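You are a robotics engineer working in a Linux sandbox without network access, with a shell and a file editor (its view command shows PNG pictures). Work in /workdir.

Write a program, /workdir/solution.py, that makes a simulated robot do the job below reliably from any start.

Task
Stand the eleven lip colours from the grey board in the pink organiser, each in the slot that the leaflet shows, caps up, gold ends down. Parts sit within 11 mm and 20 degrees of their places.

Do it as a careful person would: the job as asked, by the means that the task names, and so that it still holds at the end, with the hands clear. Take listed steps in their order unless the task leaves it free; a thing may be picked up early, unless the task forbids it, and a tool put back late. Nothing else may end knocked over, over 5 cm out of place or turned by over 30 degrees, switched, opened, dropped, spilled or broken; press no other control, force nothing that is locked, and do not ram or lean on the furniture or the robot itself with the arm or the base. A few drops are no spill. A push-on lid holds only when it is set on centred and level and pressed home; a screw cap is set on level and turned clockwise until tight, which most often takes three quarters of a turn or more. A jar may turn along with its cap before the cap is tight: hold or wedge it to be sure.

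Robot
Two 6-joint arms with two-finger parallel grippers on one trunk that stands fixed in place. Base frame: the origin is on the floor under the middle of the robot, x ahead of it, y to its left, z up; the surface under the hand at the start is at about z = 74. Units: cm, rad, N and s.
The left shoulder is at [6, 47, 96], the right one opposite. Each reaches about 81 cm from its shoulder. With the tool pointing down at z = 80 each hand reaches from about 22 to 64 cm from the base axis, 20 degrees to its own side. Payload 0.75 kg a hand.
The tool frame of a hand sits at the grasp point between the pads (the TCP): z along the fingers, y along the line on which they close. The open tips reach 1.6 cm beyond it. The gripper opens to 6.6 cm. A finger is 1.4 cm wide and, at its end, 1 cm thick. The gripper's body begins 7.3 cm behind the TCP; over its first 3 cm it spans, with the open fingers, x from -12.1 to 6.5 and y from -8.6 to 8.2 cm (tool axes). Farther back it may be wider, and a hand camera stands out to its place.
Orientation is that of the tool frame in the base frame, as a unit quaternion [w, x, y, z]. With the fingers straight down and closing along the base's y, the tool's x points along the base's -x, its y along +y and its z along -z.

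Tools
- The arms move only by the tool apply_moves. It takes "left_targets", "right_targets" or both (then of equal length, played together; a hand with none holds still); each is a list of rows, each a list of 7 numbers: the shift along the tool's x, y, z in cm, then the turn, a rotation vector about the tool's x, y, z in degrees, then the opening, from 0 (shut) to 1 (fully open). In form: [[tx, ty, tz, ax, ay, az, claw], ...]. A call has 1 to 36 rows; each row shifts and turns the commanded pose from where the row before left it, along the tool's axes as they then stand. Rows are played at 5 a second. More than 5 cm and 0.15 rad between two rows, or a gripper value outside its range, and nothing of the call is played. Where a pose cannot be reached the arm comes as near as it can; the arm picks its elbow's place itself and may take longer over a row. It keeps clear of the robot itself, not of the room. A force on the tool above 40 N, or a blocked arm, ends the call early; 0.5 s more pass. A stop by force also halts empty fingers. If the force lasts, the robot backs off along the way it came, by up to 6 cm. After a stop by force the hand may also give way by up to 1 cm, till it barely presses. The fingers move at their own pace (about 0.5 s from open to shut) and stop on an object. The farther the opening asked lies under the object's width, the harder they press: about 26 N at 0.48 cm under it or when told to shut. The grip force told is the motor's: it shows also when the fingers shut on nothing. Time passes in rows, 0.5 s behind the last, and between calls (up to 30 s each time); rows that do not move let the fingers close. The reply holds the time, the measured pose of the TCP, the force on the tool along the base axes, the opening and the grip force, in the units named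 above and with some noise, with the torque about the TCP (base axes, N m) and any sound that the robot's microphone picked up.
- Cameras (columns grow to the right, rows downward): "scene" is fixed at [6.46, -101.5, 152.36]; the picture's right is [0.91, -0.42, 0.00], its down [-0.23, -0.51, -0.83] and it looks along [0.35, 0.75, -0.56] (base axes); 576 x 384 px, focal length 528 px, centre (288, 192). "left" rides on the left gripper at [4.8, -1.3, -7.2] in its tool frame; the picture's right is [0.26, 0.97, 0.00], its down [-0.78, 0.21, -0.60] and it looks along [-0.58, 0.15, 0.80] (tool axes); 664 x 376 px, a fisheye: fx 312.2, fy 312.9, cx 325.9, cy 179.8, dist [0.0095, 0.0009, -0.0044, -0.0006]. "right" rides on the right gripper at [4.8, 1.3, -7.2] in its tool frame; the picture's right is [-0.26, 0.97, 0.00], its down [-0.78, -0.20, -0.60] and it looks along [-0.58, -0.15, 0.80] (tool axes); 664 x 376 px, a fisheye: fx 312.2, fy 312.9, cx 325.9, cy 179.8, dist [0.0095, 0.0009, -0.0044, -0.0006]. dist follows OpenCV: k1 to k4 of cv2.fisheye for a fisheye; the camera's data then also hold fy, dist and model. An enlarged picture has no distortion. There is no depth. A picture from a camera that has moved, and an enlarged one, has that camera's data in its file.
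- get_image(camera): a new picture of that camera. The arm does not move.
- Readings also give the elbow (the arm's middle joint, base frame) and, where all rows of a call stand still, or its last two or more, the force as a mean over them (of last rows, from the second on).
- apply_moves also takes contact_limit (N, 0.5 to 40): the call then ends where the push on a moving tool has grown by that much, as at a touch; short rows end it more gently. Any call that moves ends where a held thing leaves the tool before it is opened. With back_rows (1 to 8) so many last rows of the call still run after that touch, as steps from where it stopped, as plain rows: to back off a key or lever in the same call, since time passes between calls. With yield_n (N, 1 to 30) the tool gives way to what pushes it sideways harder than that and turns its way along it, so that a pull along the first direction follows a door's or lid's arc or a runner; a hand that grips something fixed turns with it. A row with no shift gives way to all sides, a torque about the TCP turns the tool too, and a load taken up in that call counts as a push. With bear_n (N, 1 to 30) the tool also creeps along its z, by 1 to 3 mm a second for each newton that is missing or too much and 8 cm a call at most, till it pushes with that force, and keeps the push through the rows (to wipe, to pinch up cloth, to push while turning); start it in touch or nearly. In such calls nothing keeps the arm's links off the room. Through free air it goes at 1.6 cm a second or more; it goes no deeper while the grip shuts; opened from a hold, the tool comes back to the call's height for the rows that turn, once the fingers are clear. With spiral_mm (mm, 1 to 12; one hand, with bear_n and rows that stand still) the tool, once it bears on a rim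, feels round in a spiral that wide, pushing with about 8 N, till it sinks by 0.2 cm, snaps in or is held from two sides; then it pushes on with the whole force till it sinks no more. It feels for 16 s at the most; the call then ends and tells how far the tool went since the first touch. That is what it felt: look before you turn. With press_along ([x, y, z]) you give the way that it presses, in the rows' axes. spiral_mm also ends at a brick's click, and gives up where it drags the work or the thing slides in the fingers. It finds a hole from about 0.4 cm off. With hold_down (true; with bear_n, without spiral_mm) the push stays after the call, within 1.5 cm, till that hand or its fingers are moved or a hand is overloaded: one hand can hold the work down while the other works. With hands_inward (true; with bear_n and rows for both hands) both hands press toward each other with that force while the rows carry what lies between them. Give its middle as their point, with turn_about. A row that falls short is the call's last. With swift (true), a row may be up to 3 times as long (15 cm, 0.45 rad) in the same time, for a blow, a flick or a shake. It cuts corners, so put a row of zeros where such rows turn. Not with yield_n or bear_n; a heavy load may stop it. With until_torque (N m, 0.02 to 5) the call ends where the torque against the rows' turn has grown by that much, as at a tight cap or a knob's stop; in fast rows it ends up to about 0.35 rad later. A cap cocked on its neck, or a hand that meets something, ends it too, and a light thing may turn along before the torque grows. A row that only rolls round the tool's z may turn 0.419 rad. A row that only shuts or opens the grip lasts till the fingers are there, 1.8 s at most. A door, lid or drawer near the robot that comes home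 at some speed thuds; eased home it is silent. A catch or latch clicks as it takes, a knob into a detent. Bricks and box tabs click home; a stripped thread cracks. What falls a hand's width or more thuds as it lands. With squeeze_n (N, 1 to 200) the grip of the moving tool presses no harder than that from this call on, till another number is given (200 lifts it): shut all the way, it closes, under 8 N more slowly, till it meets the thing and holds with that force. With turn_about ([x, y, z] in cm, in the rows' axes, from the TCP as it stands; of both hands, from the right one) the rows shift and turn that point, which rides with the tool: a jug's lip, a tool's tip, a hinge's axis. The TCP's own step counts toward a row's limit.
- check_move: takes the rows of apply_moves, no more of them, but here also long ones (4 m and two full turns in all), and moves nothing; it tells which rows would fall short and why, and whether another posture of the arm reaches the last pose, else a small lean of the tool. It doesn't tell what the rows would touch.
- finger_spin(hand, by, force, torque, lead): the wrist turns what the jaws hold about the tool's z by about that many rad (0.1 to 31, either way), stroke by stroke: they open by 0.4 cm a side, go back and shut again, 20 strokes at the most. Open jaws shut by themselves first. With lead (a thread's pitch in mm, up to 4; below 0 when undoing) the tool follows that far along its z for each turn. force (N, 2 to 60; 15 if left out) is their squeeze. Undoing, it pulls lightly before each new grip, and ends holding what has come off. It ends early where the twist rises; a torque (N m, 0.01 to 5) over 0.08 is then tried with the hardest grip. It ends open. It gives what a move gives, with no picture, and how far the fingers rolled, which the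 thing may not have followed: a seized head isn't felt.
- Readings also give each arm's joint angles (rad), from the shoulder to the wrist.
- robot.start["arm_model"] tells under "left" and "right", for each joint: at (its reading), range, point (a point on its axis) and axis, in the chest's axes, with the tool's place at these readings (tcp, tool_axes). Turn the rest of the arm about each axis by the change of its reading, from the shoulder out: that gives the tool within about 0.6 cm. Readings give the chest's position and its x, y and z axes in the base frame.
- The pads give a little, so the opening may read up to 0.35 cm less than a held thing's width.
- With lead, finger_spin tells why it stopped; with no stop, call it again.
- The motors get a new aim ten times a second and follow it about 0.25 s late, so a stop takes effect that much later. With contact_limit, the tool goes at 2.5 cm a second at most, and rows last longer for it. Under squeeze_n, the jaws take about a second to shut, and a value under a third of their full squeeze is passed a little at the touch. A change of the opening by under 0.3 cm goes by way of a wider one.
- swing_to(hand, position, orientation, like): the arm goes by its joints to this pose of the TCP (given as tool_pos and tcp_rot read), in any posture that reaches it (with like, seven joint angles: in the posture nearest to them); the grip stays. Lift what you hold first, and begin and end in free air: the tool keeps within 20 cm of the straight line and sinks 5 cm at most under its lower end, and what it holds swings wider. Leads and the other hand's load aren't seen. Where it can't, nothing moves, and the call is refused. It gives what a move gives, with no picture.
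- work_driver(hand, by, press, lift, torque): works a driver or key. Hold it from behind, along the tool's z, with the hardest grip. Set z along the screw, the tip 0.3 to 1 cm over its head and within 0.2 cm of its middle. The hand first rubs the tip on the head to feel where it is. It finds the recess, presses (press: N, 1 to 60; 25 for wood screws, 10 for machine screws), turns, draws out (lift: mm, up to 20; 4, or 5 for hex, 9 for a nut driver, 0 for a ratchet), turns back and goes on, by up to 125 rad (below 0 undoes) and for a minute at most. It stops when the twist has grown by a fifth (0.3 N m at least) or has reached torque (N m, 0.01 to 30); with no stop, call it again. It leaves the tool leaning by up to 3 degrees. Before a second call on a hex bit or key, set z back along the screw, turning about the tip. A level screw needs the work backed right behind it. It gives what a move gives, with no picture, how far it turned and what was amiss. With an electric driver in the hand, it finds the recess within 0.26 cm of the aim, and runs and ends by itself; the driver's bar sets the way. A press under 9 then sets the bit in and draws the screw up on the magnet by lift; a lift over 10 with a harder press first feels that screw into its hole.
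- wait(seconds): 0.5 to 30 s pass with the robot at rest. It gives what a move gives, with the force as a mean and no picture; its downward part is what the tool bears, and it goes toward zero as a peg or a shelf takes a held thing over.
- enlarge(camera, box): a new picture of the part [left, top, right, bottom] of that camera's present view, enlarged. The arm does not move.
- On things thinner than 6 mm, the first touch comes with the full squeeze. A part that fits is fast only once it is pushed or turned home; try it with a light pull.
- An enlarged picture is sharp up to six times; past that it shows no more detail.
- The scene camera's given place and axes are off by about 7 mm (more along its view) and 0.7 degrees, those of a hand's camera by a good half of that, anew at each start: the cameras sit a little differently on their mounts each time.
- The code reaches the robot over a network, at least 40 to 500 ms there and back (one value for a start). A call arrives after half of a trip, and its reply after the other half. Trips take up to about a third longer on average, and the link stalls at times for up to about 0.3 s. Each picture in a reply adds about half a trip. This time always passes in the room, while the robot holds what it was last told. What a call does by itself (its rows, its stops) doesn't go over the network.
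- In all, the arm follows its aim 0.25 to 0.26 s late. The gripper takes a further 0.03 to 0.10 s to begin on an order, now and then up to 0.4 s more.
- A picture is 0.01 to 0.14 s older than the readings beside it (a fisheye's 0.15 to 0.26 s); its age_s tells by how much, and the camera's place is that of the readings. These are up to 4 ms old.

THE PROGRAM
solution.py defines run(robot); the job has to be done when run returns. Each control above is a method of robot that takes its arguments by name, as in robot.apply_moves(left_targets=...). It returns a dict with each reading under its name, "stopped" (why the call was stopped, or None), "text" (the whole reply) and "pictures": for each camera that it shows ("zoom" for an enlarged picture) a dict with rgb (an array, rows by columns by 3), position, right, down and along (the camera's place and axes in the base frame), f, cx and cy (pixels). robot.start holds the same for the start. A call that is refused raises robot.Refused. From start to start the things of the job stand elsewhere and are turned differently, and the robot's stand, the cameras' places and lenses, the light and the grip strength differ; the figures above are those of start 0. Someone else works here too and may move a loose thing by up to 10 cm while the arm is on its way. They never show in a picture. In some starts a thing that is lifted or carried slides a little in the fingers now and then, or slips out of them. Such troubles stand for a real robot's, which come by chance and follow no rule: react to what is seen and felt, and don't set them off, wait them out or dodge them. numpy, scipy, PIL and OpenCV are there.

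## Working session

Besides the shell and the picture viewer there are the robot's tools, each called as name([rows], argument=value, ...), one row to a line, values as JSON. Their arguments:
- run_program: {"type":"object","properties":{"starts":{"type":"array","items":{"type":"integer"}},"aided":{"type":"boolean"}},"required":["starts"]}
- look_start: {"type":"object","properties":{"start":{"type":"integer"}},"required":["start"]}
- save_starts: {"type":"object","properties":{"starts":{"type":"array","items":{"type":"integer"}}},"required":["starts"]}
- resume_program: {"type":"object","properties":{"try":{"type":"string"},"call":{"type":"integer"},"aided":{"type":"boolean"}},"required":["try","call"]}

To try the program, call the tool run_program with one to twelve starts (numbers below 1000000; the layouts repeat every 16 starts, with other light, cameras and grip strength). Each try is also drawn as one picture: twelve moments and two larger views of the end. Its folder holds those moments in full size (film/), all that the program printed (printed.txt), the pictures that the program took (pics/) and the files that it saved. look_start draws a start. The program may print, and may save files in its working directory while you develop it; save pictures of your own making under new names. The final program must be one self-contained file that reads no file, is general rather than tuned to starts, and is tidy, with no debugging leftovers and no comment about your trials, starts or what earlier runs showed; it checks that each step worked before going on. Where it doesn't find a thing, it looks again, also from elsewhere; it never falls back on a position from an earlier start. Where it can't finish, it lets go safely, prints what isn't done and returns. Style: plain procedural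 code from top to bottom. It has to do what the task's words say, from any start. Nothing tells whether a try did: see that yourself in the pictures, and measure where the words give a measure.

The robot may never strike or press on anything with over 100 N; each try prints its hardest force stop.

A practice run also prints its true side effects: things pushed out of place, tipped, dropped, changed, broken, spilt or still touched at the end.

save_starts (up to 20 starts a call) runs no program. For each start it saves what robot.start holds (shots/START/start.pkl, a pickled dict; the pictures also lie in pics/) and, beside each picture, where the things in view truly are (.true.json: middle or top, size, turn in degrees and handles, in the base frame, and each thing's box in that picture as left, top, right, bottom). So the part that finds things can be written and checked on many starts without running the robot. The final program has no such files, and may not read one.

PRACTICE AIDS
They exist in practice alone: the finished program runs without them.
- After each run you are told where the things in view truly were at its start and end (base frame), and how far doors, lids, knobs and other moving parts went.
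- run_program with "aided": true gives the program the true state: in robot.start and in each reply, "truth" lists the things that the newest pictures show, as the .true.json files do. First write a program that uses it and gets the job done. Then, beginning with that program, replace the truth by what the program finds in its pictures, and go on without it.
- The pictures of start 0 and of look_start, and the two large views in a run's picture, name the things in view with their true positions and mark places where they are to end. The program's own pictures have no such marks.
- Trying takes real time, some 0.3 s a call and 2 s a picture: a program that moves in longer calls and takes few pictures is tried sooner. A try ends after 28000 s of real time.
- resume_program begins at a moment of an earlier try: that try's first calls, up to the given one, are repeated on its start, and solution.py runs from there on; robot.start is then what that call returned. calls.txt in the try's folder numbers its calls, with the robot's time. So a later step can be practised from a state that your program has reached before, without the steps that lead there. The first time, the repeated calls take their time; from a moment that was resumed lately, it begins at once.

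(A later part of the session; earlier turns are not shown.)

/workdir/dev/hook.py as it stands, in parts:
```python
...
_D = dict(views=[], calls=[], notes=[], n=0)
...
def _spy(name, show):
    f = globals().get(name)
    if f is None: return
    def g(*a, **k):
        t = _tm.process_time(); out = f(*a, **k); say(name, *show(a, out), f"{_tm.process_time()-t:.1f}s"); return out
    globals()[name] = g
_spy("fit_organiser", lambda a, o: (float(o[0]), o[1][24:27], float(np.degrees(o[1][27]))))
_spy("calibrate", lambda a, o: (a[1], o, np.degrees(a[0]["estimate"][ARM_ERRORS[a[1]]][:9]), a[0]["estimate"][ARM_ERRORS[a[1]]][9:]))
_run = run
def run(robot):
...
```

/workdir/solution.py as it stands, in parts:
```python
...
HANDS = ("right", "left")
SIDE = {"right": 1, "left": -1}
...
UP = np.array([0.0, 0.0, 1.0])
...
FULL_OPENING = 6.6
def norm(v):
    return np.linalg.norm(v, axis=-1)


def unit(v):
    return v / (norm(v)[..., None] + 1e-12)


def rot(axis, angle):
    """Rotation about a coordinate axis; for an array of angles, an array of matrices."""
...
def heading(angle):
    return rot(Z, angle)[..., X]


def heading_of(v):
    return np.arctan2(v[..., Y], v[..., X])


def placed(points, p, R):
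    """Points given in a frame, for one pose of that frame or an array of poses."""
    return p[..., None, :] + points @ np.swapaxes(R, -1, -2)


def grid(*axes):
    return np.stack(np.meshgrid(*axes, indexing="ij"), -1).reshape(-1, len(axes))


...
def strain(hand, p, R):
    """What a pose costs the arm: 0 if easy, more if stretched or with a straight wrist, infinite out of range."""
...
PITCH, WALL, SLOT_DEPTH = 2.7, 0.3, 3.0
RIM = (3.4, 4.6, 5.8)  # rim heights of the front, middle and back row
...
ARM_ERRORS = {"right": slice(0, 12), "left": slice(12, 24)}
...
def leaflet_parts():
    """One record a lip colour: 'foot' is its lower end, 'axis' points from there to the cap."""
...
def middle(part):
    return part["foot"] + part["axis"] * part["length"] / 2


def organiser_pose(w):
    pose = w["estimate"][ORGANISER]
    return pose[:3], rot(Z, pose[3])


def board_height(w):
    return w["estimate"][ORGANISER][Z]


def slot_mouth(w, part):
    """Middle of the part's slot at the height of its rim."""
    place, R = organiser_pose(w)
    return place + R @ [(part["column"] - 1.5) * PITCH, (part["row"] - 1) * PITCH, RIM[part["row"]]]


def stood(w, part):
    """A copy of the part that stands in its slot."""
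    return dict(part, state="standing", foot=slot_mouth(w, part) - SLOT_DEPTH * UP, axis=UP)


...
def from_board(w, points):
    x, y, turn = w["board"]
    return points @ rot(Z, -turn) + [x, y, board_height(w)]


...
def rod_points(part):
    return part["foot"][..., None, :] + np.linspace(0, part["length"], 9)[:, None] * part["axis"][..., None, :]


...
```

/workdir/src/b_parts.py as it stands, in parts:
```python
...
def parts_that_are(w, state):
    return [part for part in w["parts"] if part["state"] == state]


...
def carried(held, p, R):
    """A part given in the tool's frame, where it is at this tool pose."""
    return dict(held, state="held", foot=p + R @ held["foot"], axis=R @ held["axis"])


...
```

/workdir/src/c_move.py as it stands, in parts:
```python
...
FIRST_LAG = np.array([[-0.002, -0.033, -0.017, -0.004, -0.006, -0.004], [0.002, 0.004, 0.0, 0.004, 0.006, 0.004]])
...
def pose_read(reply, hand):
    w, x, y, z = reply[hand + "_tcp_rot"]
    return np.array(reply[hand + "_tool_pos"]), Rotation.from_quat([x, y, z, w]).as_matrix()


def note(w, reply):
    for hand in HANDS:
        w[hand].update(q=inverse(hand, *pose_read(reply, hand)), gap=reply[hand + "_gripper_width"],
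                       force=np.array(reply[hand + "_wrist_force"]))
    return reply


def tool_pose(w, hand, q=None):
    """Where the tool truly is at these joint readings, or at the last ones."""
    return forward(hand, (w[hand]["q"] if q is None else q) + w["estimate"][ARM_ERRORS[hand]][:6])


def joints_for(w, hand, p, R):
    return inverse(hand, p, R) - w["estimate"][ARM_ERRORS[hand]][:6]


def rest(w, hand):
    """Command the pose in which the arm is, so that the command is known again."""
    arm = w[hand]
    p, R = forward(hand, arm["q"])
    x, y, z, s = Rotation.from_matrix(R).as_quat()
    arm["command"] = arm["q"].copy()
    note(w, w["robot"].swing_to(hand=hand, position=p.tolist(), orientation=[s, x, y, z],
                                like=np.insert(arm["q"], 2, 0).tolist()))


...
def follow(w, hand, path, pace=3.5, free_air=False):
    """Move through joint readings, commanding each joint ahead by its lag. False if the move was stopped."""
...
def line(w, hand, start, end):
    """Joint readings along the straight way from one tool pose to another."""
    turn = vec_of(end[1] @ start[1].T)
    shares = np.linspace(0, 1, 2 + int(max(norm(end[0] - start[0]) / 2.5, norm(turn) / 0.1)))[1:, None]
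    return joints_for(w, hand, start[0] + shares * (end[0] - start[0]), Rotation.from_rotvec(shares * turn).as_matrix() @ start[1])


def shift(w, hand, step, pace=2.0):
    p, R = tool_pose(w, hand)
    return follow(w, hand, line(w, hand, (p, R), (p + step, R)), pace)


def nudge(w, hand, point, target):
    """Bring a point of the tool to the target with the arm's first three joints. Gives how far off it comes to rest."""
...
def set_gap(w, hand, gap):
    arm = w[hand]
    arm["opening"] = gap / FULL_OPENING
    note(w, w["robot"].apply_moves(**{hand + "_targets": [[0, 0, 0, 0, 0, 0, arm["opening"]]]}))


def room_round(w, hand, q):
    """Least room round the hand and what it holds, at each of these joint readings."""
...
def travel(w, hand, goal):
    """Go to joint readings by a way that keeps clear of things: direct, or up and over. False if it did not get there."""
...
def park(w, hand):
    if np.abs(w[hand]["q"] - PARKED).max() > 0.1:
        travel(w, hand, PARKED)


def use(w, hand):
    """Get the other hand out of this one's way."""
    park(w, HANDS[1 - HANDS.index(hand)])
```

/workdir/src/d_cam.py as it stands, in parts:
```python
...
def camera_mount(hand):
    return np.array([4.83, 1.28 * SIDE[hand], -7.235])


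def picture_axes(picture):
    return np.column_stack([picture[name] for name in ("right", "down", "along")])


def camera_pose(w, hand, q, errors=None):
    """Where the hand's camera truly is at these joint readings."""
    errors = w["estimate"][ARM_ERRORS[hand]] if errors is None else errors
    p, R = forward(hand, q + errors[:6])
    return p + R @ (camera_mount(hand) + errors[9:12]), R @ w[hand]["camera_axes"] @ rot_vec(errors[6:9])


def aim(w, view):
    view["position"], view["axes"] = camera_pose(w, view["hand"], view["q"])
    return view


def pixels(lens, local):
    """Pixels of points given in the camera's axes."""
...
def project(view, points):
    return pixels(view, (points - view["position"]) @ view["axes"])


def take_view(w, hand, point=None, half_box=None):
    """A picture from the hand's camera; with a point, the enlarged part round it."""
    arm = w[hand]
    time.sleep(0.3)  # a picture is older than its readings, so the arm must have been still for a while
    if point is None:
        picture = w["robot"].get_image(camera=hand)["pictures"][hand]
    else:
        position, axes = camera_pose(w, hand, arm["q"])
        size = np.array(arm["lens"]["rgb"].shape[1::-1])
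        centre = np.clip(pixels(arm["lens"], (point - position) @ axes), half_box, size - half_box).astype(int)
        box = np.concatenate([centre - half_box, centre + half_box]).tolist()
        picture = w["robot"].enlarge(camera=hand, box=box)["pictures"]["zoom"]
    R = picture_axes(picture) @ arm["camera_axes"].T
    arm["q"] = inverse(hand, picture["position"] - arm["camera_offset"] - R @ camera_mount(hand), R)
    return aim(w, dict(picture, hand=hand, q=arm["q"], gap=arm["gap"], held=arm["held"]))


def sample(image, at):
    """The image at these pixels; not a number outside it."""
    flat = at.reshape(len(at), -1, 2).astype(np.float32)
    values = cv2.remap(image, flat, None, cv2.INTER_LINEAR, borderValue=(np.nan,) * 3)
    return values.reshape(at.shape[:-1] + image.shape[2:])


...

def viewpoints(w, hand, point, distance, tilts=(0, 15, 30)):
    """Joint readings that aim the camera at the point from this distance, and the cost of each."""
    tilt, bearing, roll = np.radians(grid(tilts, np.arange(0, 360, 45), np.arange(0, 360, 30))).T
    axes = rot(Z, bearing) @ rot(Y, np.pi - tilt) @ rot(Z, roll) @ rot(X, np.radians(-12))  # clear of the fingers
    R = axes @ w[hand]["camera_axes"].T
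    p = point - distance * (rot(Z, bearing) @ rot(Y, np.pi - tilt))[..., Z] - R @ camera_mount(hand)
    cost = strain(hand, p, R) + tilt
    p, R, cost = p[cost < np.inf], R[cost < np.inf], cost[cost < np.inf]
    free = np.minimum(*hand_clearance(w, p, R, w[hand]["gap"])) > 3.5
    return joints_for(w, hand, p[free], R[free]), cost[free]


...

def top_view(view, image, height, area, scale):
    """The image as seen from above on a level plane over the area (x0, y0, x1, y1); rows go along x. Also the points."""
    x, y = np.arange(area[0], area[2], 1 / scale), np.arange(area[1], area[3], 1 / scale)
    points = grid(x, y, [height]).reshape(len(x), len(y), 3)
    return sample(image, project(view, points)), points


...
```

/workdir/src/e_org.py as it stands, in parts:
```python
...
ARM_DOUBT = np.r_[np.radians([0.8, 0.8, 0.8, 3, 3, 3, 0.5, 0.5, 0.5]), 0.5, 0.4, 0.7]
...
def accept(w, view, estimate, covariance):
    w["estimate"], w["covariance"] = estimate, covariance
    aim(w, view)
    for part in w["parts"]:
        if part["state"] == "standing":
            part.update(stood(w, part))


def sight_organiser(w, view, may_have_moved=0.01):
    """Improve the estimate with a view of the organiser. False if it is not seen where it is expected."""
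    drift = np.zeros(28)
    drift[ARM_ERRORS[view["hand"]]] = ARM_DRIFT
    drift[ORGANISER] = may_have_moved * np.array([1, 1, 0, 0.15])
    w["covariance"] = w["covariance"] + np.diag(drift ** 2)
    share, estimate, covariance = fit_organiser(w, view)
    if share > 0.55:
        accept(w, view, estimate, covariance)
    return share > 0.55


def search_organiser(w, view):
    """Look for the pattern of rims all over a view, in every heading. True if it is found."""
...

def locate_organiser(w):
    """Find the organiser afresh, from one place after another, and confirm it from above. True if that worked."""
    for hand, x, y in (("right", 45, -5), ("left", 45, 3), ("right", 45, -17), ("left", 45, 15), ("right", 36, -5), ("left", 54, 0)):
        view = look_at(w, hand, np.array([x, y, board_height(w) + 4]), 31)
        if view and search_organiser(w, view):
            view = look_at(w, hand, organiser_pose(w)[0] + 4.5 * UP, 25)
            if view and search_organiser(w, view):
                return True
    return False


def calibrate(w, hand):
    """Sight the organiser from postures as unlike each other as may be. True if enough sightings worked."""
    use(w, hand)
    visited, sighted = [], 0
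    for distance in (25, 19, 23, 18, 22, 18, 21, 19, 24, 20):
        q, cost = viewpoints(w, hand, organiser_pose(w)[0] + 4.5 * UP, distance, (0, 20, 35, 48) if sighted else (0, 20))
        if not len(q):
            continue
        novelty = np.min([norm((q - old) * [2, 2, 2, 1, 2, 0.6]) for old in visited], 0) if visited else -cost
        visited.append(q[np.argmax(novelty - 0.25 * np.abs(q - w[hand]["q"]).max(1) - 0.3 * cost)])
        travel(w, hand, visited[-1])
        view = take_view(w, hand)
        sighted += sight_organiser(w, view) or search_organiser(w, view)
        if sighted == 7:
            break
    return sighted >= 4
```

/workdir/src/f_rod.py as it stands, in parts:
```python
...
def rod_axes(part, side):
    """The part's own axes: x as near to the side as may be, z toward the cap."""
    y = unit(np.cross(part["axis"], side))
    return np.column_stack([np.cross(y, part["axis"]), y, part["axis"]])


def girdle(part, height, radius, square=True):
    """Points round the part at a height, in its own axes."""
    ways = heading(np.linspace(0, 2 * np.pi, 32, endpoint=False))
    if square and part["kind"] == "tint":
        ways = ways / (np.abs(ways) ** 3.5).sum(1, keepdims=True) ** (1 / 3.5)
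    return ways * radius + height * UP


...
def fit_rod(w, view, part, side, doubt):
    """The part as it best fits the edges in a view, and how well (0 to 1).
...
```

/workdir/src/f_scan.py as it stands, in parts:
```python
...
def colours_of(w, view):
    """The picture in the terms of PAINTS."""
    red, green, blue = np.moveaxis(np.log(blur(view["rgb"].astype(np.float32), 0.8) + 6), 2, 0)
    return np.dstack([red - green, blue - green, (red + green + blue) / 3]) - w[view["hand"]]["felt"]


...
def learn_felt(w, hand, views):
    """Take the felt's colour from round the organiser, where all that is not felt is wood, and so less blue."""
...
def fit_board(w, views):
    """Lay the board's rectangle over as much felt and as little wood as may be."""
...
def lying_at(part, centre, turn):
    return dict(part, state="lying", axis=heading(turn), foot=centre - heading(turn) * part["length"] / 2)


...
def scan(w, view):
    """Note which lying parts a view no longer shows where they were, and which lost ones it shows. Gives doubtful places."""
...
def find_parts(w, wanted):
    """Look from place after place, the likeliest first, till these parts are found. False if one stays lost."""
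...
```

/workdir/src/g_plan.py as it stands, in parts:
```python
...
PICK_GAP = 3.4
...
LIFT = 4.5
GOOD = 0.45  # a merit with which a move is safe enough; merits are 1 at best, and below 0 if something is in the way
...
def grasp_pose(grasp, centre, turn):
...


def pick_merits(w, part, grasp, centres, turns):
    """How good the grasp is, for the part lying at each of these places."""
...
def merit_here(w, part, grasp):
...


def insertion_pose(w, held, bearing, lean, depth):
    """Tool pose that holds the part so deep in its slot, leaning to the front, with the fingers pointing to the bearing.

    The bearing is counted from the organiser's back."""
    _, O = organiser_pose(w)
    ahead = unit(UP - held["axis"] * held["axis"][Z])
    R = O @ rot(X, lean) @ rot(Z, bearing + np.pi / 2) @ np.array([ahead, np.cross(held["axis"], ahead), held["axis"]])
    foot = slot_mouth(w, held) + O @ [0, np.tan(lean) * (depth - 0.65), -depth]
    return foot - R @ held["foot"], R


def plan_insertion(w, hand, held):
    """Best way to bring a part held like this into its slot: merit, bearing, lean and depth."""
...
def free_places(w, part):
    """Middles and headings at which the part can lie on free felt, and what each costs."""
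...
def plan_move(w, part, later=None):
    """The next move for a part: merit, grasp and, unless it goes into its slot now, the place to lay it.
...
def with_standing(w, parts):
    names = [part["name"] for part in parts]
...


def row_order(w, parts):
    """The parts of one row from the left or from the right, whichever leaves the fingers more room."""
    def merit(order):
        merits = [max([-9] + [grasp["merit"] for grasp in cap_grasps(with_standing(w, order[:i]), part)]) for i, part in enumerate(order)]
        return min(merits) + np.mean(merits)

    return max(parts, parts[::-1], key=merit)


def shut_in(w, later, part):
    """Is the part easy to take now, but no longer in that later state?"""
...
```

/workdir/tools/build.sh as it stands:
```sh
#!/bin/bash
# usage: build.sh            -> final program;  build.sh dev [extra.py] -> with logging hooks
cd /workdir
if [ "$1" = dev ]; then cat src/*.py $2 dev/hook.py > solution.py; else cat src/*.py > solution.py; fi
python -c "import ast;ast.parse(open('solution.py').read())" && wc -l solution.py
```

```bash
cd /workdir; python - <<'E'
s=open('src/d_cam.py').read()
a=s.index('def take_view');b=s.index('    R = picture_axes(picture)')
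s=s[:a]+'''def take_view(w, hand, part=None):
    """A picture from the hand's camera; with a part, enlarged round it."""
    arm = w[hand]
    time.sleep(0.3)  # a picture is older than its readings, so the arm must have been still for a while
    if part is None:
        picture = w["robot"].get_image(camera=hand)["pictures"][hand]
    else:
        position, axes = camera_pose(w, hand, arm["q"])
        size = np.array(arm["lens"]["rgb"].shape[1::-1])
        around = (rod_points(part)[:, None] - position) @ axes + 2.0 * heading(np.arange(8) * np.pi / 4)
        at = np.clip(pixels(arm["lens"], around).reshape(-1, 2), 0, size)
        half = int(np.clip(np.ptp(at, axis=0).max() / 2, 70, size[1] // 2))
        centre = np.clip((at.min(0) + at.max(0)) / 2, half, size - half).astype(int)
        picture = w["robot"].enlarge(camera=hand, box=np.r_[centre - half, centre + half].tolist())["pictures"]["zoom"]
'''+s[b:]
a=s.index('def viewpoints');b=s.index('def top_view')
s=s[:a]+'''def viewpoints(w, hand, point, distance, tilts=(0, 15, 30, 45)):
    """Joint readings that aim the camera at the point from this distance, and the cost of each."""
    tilt, bearing, roll = np.radians(grid(tilts, np.arange(0, 360, 45), np.arange(0, 360, 30))).T
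    past_fingers = rot(X, np.radians(-22 if w[hand]["held"] else -12))
    R = rot(Z, bearing) @ rot(Y, np.pi - tilt) @ rot(Z, roll) @ past_fingers @ w[hand]["camera_axes"].T
    p = point - distance * (rot(Z, bearing) @ rot(Y, np.pi - tilt))[..., Z] - R @ camera_mount(hand)
    cost = strain(hand, p, R) + tilt
    q, cost = joints_for(w, hand, p, R)[cost < np.inf], cost[cost < np.inf]
    free = room_round(w, hand, q) > 3
    return q[free], cost[free]


def look_at(w, hand, point, distance, like=None):
    """A picture of the point from above, from a posture like the given or the present one; None if there is none."""
    use(w, hand)
    if not w[hand]["held"] and w[hand]["opening"] < 1:
        set_gap(w, hand, FULL_OPENING)
    q, cost = viewpoints(w, hand, point, distance)
    if not len(q):
        return None
    unlike = 0.1 * np.abs(q - w[hand]["q"]).max(1) if like is None else 0.6 * norm((q - like) * [2, 2, 2, 0.6, 1, 0.6])
    return take_view(w, hand) if travel(w, hand, q[np.argmin(cost + unlike)]) else None


'''+s[b:]
open('src/d_cam.py','w').write(s)

s=open('src/c_move.py').read()
s=s.replace('''    note(w, w["robot"].swing_to(hand=hand, position=p.tolist(), orientation=[s, x, y, z],
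                                like=np.insert(arm["q"], 2, 0).tolist()))
''','''    try:
        note(w, w["robot"].swing_to(hand=hand, position=p.tolist(), orientation=[s, x, y, z], like=np.insert(arm["q"], 2, 0).tolist()))
    except w["robot"].Refused:
        note(w, w["robot"].wait(seconds=0.5))
''')
open('src/c_move.py','w').write(s)

s=open('src/e_org.py').read()
s=s.replace('''def sight_organiser(w, view, may_have_moved=0.01):''','''def sight_organiser(w, view, may_have_moved=0.01, enough=0.55):''').replace('''    if share > 0.55:
        accept(w, view, estimate, covariance)
    return share > 0.55''','''    if share > enough:
        accept(w, view, estimate, covariance)
    return share > enough''')
s=s.replace('''def locate_organiser(w):''','''def check_organiser(w, view):
    """Find the organiser in a view that should show all of it, though someone may have moved it. True if that worked."""
    return sight_organiser(w, view, 0.15, 0.8) or search_organiser(w, view) or sight_organiser(w, view)


def locate_organiser(w):''')
a=s.index('def calibrate(')
s=s[:a]+'''def calibrate(w, hand):
    """Sight the organiser from postures as unlike each other as may be. Gives the views in which that worked."""
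    use(w, hand)
    visited, views = [], []
    for distance in (25, 19, 23, 18, 22, 18, 21, 19, 24, 20, 22, 25):
        q, cost = viewpoints(w, hand, organiser_pose(w)[0] + 4.5 * UP, distance, (0, 20, 35, 48) if views else (0, 20, 30))
        if len(q) and len(views) < 7:
            novelty = np.min([norm((q - old) * [2, 2, 2, 1, 2, 0.6]) for old in visited], 0) if visited else -cost
            visited.append(q[np.argmax(novelty - 0.25 * np.abs(q - w[hand]["q"]).max(1) - 0.3 * cost)])
            travel(w, hand, visited[-1])
            view = take_view(w, hand)
            if sight_organiser(w, view, enough=0.78) or search_organiser(w, view):
                views.append(view)
    return views
'''
open('src/e_org.py','w').write(s)

s=open('src/g_plan.py').read()
s=s.replace('''    foot = slot_mouth(w, held) + O @ [0, np.tan(lean) * (depth - 0.65), -depth]
    return foot - R @ held["foot"], R
''','''    return foot_place(w, held, lean, depth) - R @ held["foot"], R
''').replace('''def insertion_pose(''','''def foot_place(w, part, lean, depth):
    """Where the foot of a part that leans so to the front must be, so far below the rim of its slot."""
    return slot_mouth(w, part) + organiser_pose(w)[1] @ [0, np.tan(lean) * (depth - 0.65), -depth]


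def insertion_pose(''')
open('src/g_plan.py','w').write(s)
E
cat > src/i_skill.py <<'E'


# ---------------------------------------------------------------- picking, laying and standing
TCP = np.zeros(3)
STEP = RIM[1] - RIM[0]


def still_held(w, hand, part):
    """Is the part still between the fingers? If not, it counts as lost where the hand is."""
    arm = w[hand]
    if arm["held"] and arm["gap"] < 2 * part["radius"] - 0.5:
        part.update(carried(arm["held"], *tool_pose(w, hand)), state="lost")
        arm["held"] = None
    return arm["held"] is not None


def lower(w, hand, point, targets):
    """Bring a point of the tool down through the targets. False if something holds it up."""
    for target in targets:
        if nudge(w, hand, point, target)[Z] > 0.35 and nudge(w, hand, point, target)[Z] > 0.35:
            return False
    return True


def come_down(w, hand, p, R):
    """From above a tool pose near the board down to it. False if something is in the way."""
    return follow(w, hand, line(w, hand, tool_pose(w, hand), (p + 1.7 * UP, R)), 2) and lower(w, hand, TCP, [p + 0.7 * UP, p])


def pick(w, part, grasp):
    """Take a lying part and lift it. False if it is not there, or cannot be taken as planned."""
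    hand = grasp["hand"]
    use(w, hand)
    set_gap(w, hand, PICK_GAP)
    planned = merit_here(w, part, grasp)
    for _ in range(2):
        p, R = grasp_pose(grasp, middle(part), heading_of(part["axis"]))
        if not travel(w, hand, joints_for(w, hand, p + LIFT * UP, R)):
            return False
        fit, quality = fit_rod(w, take_view(w, hand, part), part, np.cross(UP, part["axis"]), np.array([0.8, 0.2, 1.0, 0.01, 0.15]))
        if quality < 0.25:
            part["state"] = "lost"
            return False
        moved = norm(rod_points(fit) - rod_points(part)).max()
        part.update(lying_at(part, middle(fit), heading_of(fit["axis"])))
        if moved < 1:
            break
    if merit_here(w, part, grasp) < min(planned, GOOD) - 0.3:
        return False

    p, R = grasp_pose(grasp, middle(part), heading_of(part["axis"]))
    if come_down(w, hand, p, R):
        set_gap(w, hand, 0)
        if abs(w[hand]["gap"] - 2 * part["radius"] + 0.1) < 0.35:
            p, R = tool_pose(w, hand)
            w[hand]["held"] = dict(part, foot=(part["foot"] - p) @ R * [1, 0, 1], axis=unit(part["axis"] @ R * [1, 0, 1]))
            part["state"] = "held"
            shift(w, hand, LIFT * UP)
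            return still_held(w, hand, part)
        set_gap(w, hand, PICK_GAP)
    shift(w, hand, LIFT * UP)
    part["state"] = "lost"
    return False


def lay(w, part, grasp, place):
    """Lay the held part on the board. False if it is still held."""
    hand = grasp["hand"]
    p, R = grasp_pose(grasp, *place)
    if travel(w, hand, joints_for(w, hand, p + LIFT * UP, R)) and still_held(w, hand, part):
        come_down(w, hand, p + 0.05 * UP, R)
        if still_held(w, hand, part) and norm(tool_pose(w, hand)[0] - p) < 0.9:
            set_gap(w, hand, PICK_GAP)
            w[hand]["held"] = None
            part.update(lying_at(part, *place))
        shift(w, hand, LIFT * UP)
    return not still_held(w, hand, part)


def put_down(w, part, grasp):
    """Lay the held part at the easiest free place, or at the next if that is taken after all."""
    centres, turns, cost = free_places(w, part)
    merits = pick_merits(w, part, grasp, centres, turns) - cost
    for _ in range(4):
        best = merits.argmax()
        if not still_held(w, grasp["hand"], part) or lay(w, part, grasp, (centres[best], turns[best])):
            return
        merits[norm(centres - centres[best]) < 6] = -np.inf


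def top_paint(w, view, part):
    """The paint that the middle of the cap's top is most like."""
    points = placed(girdle(part, part["length"], 0.3), part["foot"], rod_axes(part, np.array([0.6, 0.7, 0.4])))
    colour = np.nanmedian(sample(colours_of(w, view), project(view, points[:, None])), (0, 1))
    return min(PAINTS, key=lambda paint: norm((colour - np.multiply(PAINTS[paint], [1.1, 1.1, 1])) * [1, 1, 0.35]))


def measure_hold(w, hand):
    """See how the part sits in the fingers. Gives how far its foot is from where it was thought to be; None if unclear."""
    arm = w[hand]
    view = take_view(w, hand, carried(arm["held"], *tool_pose(w, hand)))
    p, R = tool_pose(w, hand)
    before = carried(arm["held"], p, R)
    fit, quality = fit_rod(w, view, before, R[:, Y], np.array([0.12, 0.5, 0.8, 0.22, 0.035]))
    top_paint(w, view, fit)
    if quality < 0.35:
        return None
    arm["held"] = dict(arm["held"], foot=(fit["foot"] - p) @ R, axis=fit["axis"] @ R)
    return norm(np.cross(fit["foot"] - before["foot"], fit["axis"]))


def hover_height(part):
    """Above the slot's rim, and above the higher wall behind it if there is one."""
    return 1.0 + STEP * (part["row"] < 2)


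def come_to_slot(w, hand, plan):
    """Bring the held part over its slot from the side that has the most room. False if it did not get there."""
    held = w[hand]["held"]
    hover, R = insertion_pose(w, held, plan["bearing"], plan["lean"], -hover_height(held))
    steps = np.array([(0, -2.5, 1), (0, 2.5, 1), (-2.5, 0, 1), (2.5, 0, 1), (0, 0, 2), (0, -1.5, 4), (0, 0, 5), (0, 0, 8), (0, 0, 0.5)])
    ways = hover + np.array([1, 0.7, 0.4])[:, None, None] * (steps @ organiser_pose(w)[1].T)
    room = room_round(w, hand, joints_for(w, hand, ways, R).reshape(-1, 6)).reshape(3, -1)
    merits = np.minimum(room[0], 2) + 3 * np.minimum(room.min(0), 0.6) - strain(hand, ways[0], R) - 0.03 * norm(steps)
    entry = ways[0, merits.argmax()]
    return travel(w, hand, joints_for(w, hand, entry, R)) and follow(w, hand, line(w, hand, tool_pose(w, hand), (hover, R)), 1.5)


def lower_into_slot(w, hand, plan):
    """From over the slot, line the foot up and lower it. True if it is then seen to be deep in the slot."""
    held = w[hand]["held"]
    above = hover_height(held)
    for height in above - np.array([0.3, 0.5, 0.65, 0.75]):
        if norm(nudge(w, hand, held["foot"], foot_place(w, held, plan["lean"], -height))[:2]) < 0.08:
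            break
    depths = [-0.35] * (held["row"] < 2) + [0.5, plan["depth"]]
    if not lower(w, hand, held["foot"], [foot_place(w, held, plan["lean"], depth) for depth in depths]):
        return False
    measure_hold(w, hand)
    x, y, z = (carried(w[hand]["held"], *tool_pose(w, hand))["foot"] - slot_mouth(w, held)) @ organiser_pose(w)[1]
    return max(abs(x), abs(y)) < 0.8 and z < -0.5


def stands(w, view, part):
    """Does the view show the part standing in its slot?"""
    upright = stood(w, part)
    fit, quality = fit_rod(w, view, upright, organiser_pose(w)[1][:, X], np.array([0.6, 0.6, 0.4, 0.15, 0.15]))
    miss = fit["foot"] + SLOT_DEPTH / 2 * (fit["axis"] - UP) - upright["foot"]
    top_paint(w, view, fit)
    return quality > 0.3 and norm(miss[:2]) < 1.1 and abs(miss[Z]) < 0.9


def let_go(w, hand, part):
    """Let the part drop the rest of its slot's depth, draw the fingers off and check that it stands."""
    set_gap(w, hand, w[hand]["gap"] + 0.7)
    w[hand]["held"] = None
    part.update(stood(w, part))
    shift(w, hand, 4 * UP)
    if not stands(w, take_view(w, hand, part), part):
        view = look_at(w, hand, organiser_pose(w)[0] + 4.5 * UP, 25)
        if not (view and check_organiser(w, view) and stands(w, take_view(w, hand, part), part)):
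            part["state"] = "lost"


def insert(w, hand, part):
    """Stand the held part in its slot. It stays held if that cannot be done."""
    arm = w[hand]
    for _ in range(4):
        plan = plan_insertion(w, hand, arm["held"]) if still_held(w, hand, part) else None
        if not plan or plan["merit"] < -0.5:
            return
        posture = joints_for(w, hand, *insertion_pose(w, arm["held"], plan["bearing"], plan["lean"], -6))
        before = organiser_pose(w)[0].copy()
        for distance in (25, 30, 36):
            view = look_at(w, hand, before + 4.5 * UP, distance, posture) if still_held(w, hand, part) else None
            if view and check_organiser(w, view):
                break
        else:
            continue
        scan(w, view)
        if not still_held(w, hand, part) or measure_hold(w, hand) is None:
            continue
        plan = plan_insertion(w, hand, arm["held"])
        if plan["merit"] < -0.5 or not come_to_slot(w, hand, plan) or not still_held(w, hand, part):
            continue
        for _ in range(3):
            sight_organiser(w, take_view(w, hand), 0.03)
            slid = measure_hold(w, hand)
            if slid is None or slid < 0.25:
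                break
            hover = insertion_pose(w, arm["held"], plan["bearing"], plan["lean"], -hover_height(part))
            follow(w, hand, line(w, hand, tool_pose(w, hand), hover), 1.5)
        if slid is not None and lower_into_slot(w, hand, plan) and still_held(w, hand, part):
            let_go(w, hand, part)
            return
        shift(w, hand, (plan["depth"] + 2) * UP)
E
cat > src/y_start.py <<'E'


# ---------------------------------------------------------------- the job
def begin(robot):
    w = dict(robot=robot, parts=leaflet_parts(), board=np.array([47.0, -3.0, 0.0]))
    w["estimate"] = np.r_[np.zeros(24), 45, -3, 74.8, 0]
    w["covariance"] = np.diag(np.r_[ARM_DOUBT, ARM_DOUBT, 10, 10, 0.15, 3] ** 2)
    for hand in HANDS:
        p, R = pose_read(robot.start, hand)
        picture = robot.start["pictures"][hand]
        w[hand] = dict(lens=picture, camera_axes=R.T @ picture_axes(picture), camera_offset=picture["position"] - p - R @ camera_mount(hand),
                       lag=FIRST_LAG.copy(), usual_lag=FIRST_LAG.copy(), opening=1.0, held=None)
    note(w, robot.start)
    for hand in HANDS:
        rest(w, hand)
    return w


def survey(w):
    """Find the organiser, calibrate both arms, and find the board and the parts. False if the job cannot begin."""
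    if not locate_organiser(w):
        return False
    views = []
    for hand in HANDS:
        sighted = calibrate(w, hand)
        if len(sighted) < 4:
            return False
        learn_felt(w, hand, [aim(w, view) for view in sighted])
        for x, y in ((0, 14), (-5, 22), (5, 22)):
            views.append(look_at(w, hand, from_board(w, np.array([x, -SIDE[hand] * y, 1])), 29))
        views += sighted
    views = sorted((aim(w, view) for view in views if view), key=lambda view: view["axes"][Z, Z])
    fit_board(w, views)
    for view in views:
        if parts_that_are(w, "lost"):
            scan(w, view)
    return True


def find_lost(w):
    """Search for all lost parts; those that stay lost are given up for now."""
    if not find_parts(w, parts_that_are(w, "lost")):
        for part in parts_that_are(w, "lost"):
            part["state"] = "missing"


def make_move(w, part, move):
    if pick(w, part, move["grasp"]):
        if move["place"]:
            lay(w, part, move["grasp"], move["place"])
        else:
            insert(w, move["grasp"]["hand"], part)
        put_down(w, part, move["grasp"])


def stand(w, part):
    """Get one part into its slot, first laying aside the parts that it would shut in."""
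    for other in parts_that_are(w, "lying"):
        near = norm((middle(other) - slot_mouth(w, part))[:2]) < 16
        if other is not part and near and shut_in(w, with_standing(w, [part]), other):
            move = plan_move(w, other, with_standing(w, [part] + [p for p in w["parts"] if p["row"] > other["row"]]))
            if move["merit"] > 0:
                make_move(w, other, move)
    for _ in range(9):
        find_lost(w)
        if part["state"] != "lying":
            return
        move = plan_move(w, part)
        if move["merit"] < -0.4:
            return
        make_move(w, part, move)


def check_all(w):
    """Look at the organiser from above; a part that is not seen in its slot from any side counts as lost."""
    unseen = parts_that_are(w, "standing")
    for hand, distance in (("right", 25), ("left", 25), ("right", 29), ("left", 29)):
        view = look_at(w, hand, organiser_pose(w)[0] + 4.5 * UP, distance) if unseen else None
        if view:
            check_organiser(w, view)
            unseen = [part for part in unseen if not stands(w, view, part)]
    for part in unseen:
        part["state"] = "lost"


def run(robot):
    w = begin(robot)
    if survey(w):
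        for _ in range(3):
            for row in (2, 1, 0):
                for part in row_order(w, [part for part in w["parts"] if part["row"] == row and part["state"] != "standing"]):
                    stand(w, part)
            check_all(w)
            if len(parts_that_are(w, "standing")) == len(w["parts"]):
                break
            for part in parts_that_are(w, "missing"):
                part["state"] = "lost"
    for hand in HANDS:
        park(w, hand)
    left = [part["name"] for part in w["parts"] if part["state"] != "standing"]
    print("Not in the organiser: " + ", ".join(left) if left else "All eleven lip colours stand in their slots.")
E
python - <<'E'
s=open('/workdir/src/g_plan.py').read()
s=s.replace("    return max(parts, parts[::-1], key=merit)","    return max(parts, parts[::-1], key=merit) if len(parts) > 1 else parts")
open('/workdir/src/g_plan.py','w').write(s)
s=open('/workdir/dev/hook.py').read()
a=s.index('_spy("fit_organiser"');b=s.index('_run = run')
s=s[:a]+'''def _true(w, p):
    c, k = p["name"].split(); T = _D.get("truth") or {}
    t, o = T.get(c + (" lipstick" if k == "lipstick" else " lip " + k)), T.get("pink stepped organiser")
    return ("T", middle(p) - t["centre"] - np.r_[w["estimate"][24:26] - o["centre"][:2], board_height(w) - 74.8]) if t and o else ()
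_spy("fit_organiser", lambda a, o: (float(o[0]), o[1][24:27] - a[0]["estimate"][24:27], float(np.degrees(o[1][27] - a[0]["estimate"][27]))))
_spy("calibrate", lambda a, o: (a[1], len(o), np.degrees(a[0]["estimate"][ARM_ERRORS[a[1]]][:9]), a[0]["estimate"][ARM_ERRORS[a[1]]][9:]))
def _rod(a, o):
    A = rod_axes(a[2], a[3]); _D.setdefault("fits", []).append(dict(n=a[1]["n"], prior=dict(a[2]), side=a[3], doubt=a[4], fit=dict(o[0]), quality=o[1]))
    return (a[2]["name"], a[2]["state"], float(o[1]), "top", (rod_points(o[0])[-1] - rod_points(a[2])[-1]) @ A, "foot", (o[0]["foot"] - a[2]["foot"]) @ A, *_true(a[0], o[0]))
_spy("fit_rod", _rod)
_spy("top_paint", lambda a, o: (a[2]["name"], o))
_spy("nudge", lambda a, o: (a[3][2], o, a[0][a[1]]["force"]))
_spy("set_gap", lambda a, o: (a[1], a[2], a[0][a[1]]["gap"]))
_spy("plan_move", lambda a, o: (a[1]["name"], "EARLY" * (len(a) > 2), float(o["merit"]), *((o["grasp"]["hand"], np.degrees(o["grasp"]["slant"]), o["place"] and np.r_[o["place"][0][:2], np.degrees(o["place"][1])]) if "grasp" in o else ())))
_spy("come_to_slot", lambda a, o: (o, float(a[2]["merit"]), np.degrees([a[2]["bearing"], a[2]["lean"]]), a[2]["depth"]))
_spy("lower_into_slot", lambda a, o: (o,))
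_spy("stands", lambda a, o: (a[2]["name"], o))
_spy("search_organiser", lambda a, o: (o, a[0]["estimate"][24:28]))
_spy("fit_board", lambda a, o: (a[0]["board"],))
_spy("scan", lambda a, o: ("lost:", [p["name"] for p in parts_that_are(a[0], "lost")], "doubtful", len(o)))
_spy("pick", lambda a, o: (a[1]["name"], o, a[1]["state"]))
_spy("make_move", lambda a, o: ("=====", a[1]["name"], a[1]["state"]))
'''+s[b:]
open('/workdir/dev/hook.py','w').write(s)
E
tools/build.sh dev; python -m pyflakes solution.py 2>&1 | head
```

```text
1551 solution.py
python3.13: No module named pyflakes
```

run_program(starts=[3,100], aided=true)

```text
start 3: the program ran to its end; ended at 1854 s after 833 calls; force stops 0; side effects: none; picture: runs/012_start3/film.png
truly, at the start (base frame, cm): pink stepped organiser middle [53.2, -1.9, 77.7], turned 1.0 degrees; red lip gloss middle [38.0, -17.5, 75.7], turned -96.0 degrees; yellow lip gloss middle [50.8, 24.4, 75.7], turned -83.0 degrees; purple lip gloss middle [37.3, 12.7, 75.7], turned 82.0 degrees; green lip gloss middle [51.2, -11.6, 75.7], turned 95.0 degrees; blue lip tint middle [50.7, -23.2, 75.7], turned -100.0 degrees; orange lip tint middle [36.8, 24.5, 75.7], turned -100.0 degrees; pink lip tint middle [51.3, 12.6, 75.7], turned -92.0 degrees; teal lip tint middle [36.8, -11.5, 75.7], turned -79.0 degrees; black lipstick middle [37.4, 18.5, 75.8], turned -85.0 degrees; white lipstick middle [36.5, -23.8, 75.8], turned 78.0 degrees; brown lipstick middle [50.6, 18.4, 75.8], turned 101.0 degrees; grey felt board middle [43.9, 0.5, 74.4], turned -90.0 degrees; lilac t-shirt middle [54.8, 49.8, 78.8]; white washing basket middle [52.5, 49.0, 78.5], turned 180.0 degrees; organiser leaflet middle [74.9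, 8.4, 87.3], turned -101.0 degrees
truly, at the end (base frame, cm): pink stepped organiser middle [53.7, -1.9, 77.7], turned 6.0 degrees; red lip gloss middle [49.6, 0.6, 82.9], turned -64.0 degrees; yellow lip gloss middle [52.0, 1.5, 82.9], turned -84.0 degrees; purple lip gloss middle [54.7, 1.0, 82.9], turned -92.0 degrees; green lip gloss middle [57.3, 1.4, 82.9], turned -15.0 degrees; blue lip tint middle [49.9, -2.0, 80.8], turned -85.0 degrees; orange lip tint middle [52.3, -1.0, 83.2], turned 4.0 degrees; pink lip tint middle [55.2, -4.7, 79.6], turned 0.0 degrees; teal lip tint middle [57.7, -1.4, 80.8], turned -1.0 degrees; black lipstick middle [50.0, -4.9, 78.9], turned 180.0 degrees; white lipstick middle [52.6, -4.7, 78.9], turned 5.0 degrees; brown lipstick middle [57.8, -4.2, 78.9], turned -16.0 degrees; folded lilac t-shirt middle [46.9, -48.4, 76.9], turned -89.0 degrees; folded lilac t-shirt middle [48.6, -47.9, 74.9], turned -91.0 degrees; white washing basket middle [52.5, 49.0, 78.5], turned 180.0 degrees; lilac t-shirt middle [54.8, 49.8, 78.8]
All eleven lip colours stand in their slots.

start 100: the program ran to its end; ended at 1963 s after 1019 calls; force stops 0; side effects: none; picture: runs/012_start100/film.png
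truly, at the start (base frame, cm): pink stepped organiser middle [41.8, -0.5, 77.7], turned 133.0 degrees; red lip gloss middle [42.7, -21.1, 75.7], turned -98.0 degrees; yellow lip gloss middle [57.4, 20.1, 75.7], turned -85.0 degrees; purple lip gloss middle [43.3, 9.1, 75.7], turned 80.0 degrees; green lip gloss middle [56.1, -15.9, 75.7], turned 93.0 degrees; blue lip tint middle [55.0, -27.4, 75.7], turned -102.0 degrees; orange lip tint middle [43.4, 20.9, 75.7], turned -102.0 degrees; pink lip tint middle [57.3, 8.3, 75.7], turned -94.0 degrees; teal lip tint middle [41.7, -15.1, 75.7], turned -81.0 degrees; black lipstick middle [43.8, 14.9, 75.8], turned -87.0 degrees; white lipstick middle [40.8, -27.3, 75.8], turned 76.0 degrees; brown lipstick middle [57.0, 14.1, 75.8], turned 99.0 degrees; grey felt board middle [49.4, -3.4, 74.4], turned -92.0 degrees; white washing basket middle [57.5, 44.0, 78.5], turned 180.0 degrees; lilac t-shirt middle [59.8, 44.8, 78.8]
truly, at the end (base frame, cm): pink stepped organiser middle [41.8, -0.6, 77.7], turned 133.0 degrees; red lip gloss middle [42.4, -5.5, 82.9], turned 30.0 degrees; yellow lip gloss middle [41.2, -3.4, 82.9], turned -109.0 degrees; purple lip gloss middle [39.0, -1.4, 82.9], turned 174.0 degrees; green lip gloss middle [37.1, 0.6, 82.9], turned -96.0 degrees; blue lip tint middle [44.4, -3.7, 80.8], turned -144.0 degrees; orange lip tint middle [42.6, -1.8, 80.8], turned -145.0 degrees; pink lip tint middle [40.8, 0.4, 80.8], turned 140.0 degrees; teal lip tint middle [38.9, 2.6, 80.8], turned 132.0 degrees; black lipstick middle [46.4, -1.6, 78.9], turned 164.0 degrees; white lipstick middle [44.7, 0.2, 78.9], turned 160.0 degrees; brown lipstick middle [40.9, 4.3, 78.9], turned 145.0 degrees
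All eleven lip colours stand in their slots.
```

```bash
cd /workdir && ls && wc -l src/* && ls runs | tail -8 && wc runs/012_start3/log.txt runs/012_start100/log.txt
```

```text
dev
old
pics
runs
shots
solution.py
src
start0
tools
  117 src/a_kin.py
  160 src/b_parts.py
  164 src/c_move.py
  129 src/d_cam.py
  211 src/e_org.py
   84 src/f_rod.py
  165 src/f_scan.py
  159 src/g_plan.py
  196 src/i_skill.py
  101 src/y_start.py
 1486 total
010_start109
011_start100
011_start101
011_start102
011_start103
011_start109
012_start100
012_start3
  1006  10332  59416 runs/012_start3/log.txt
  1185  12308  69661 runs/012_start100/log.txt
  2191  22640 129077 total
```

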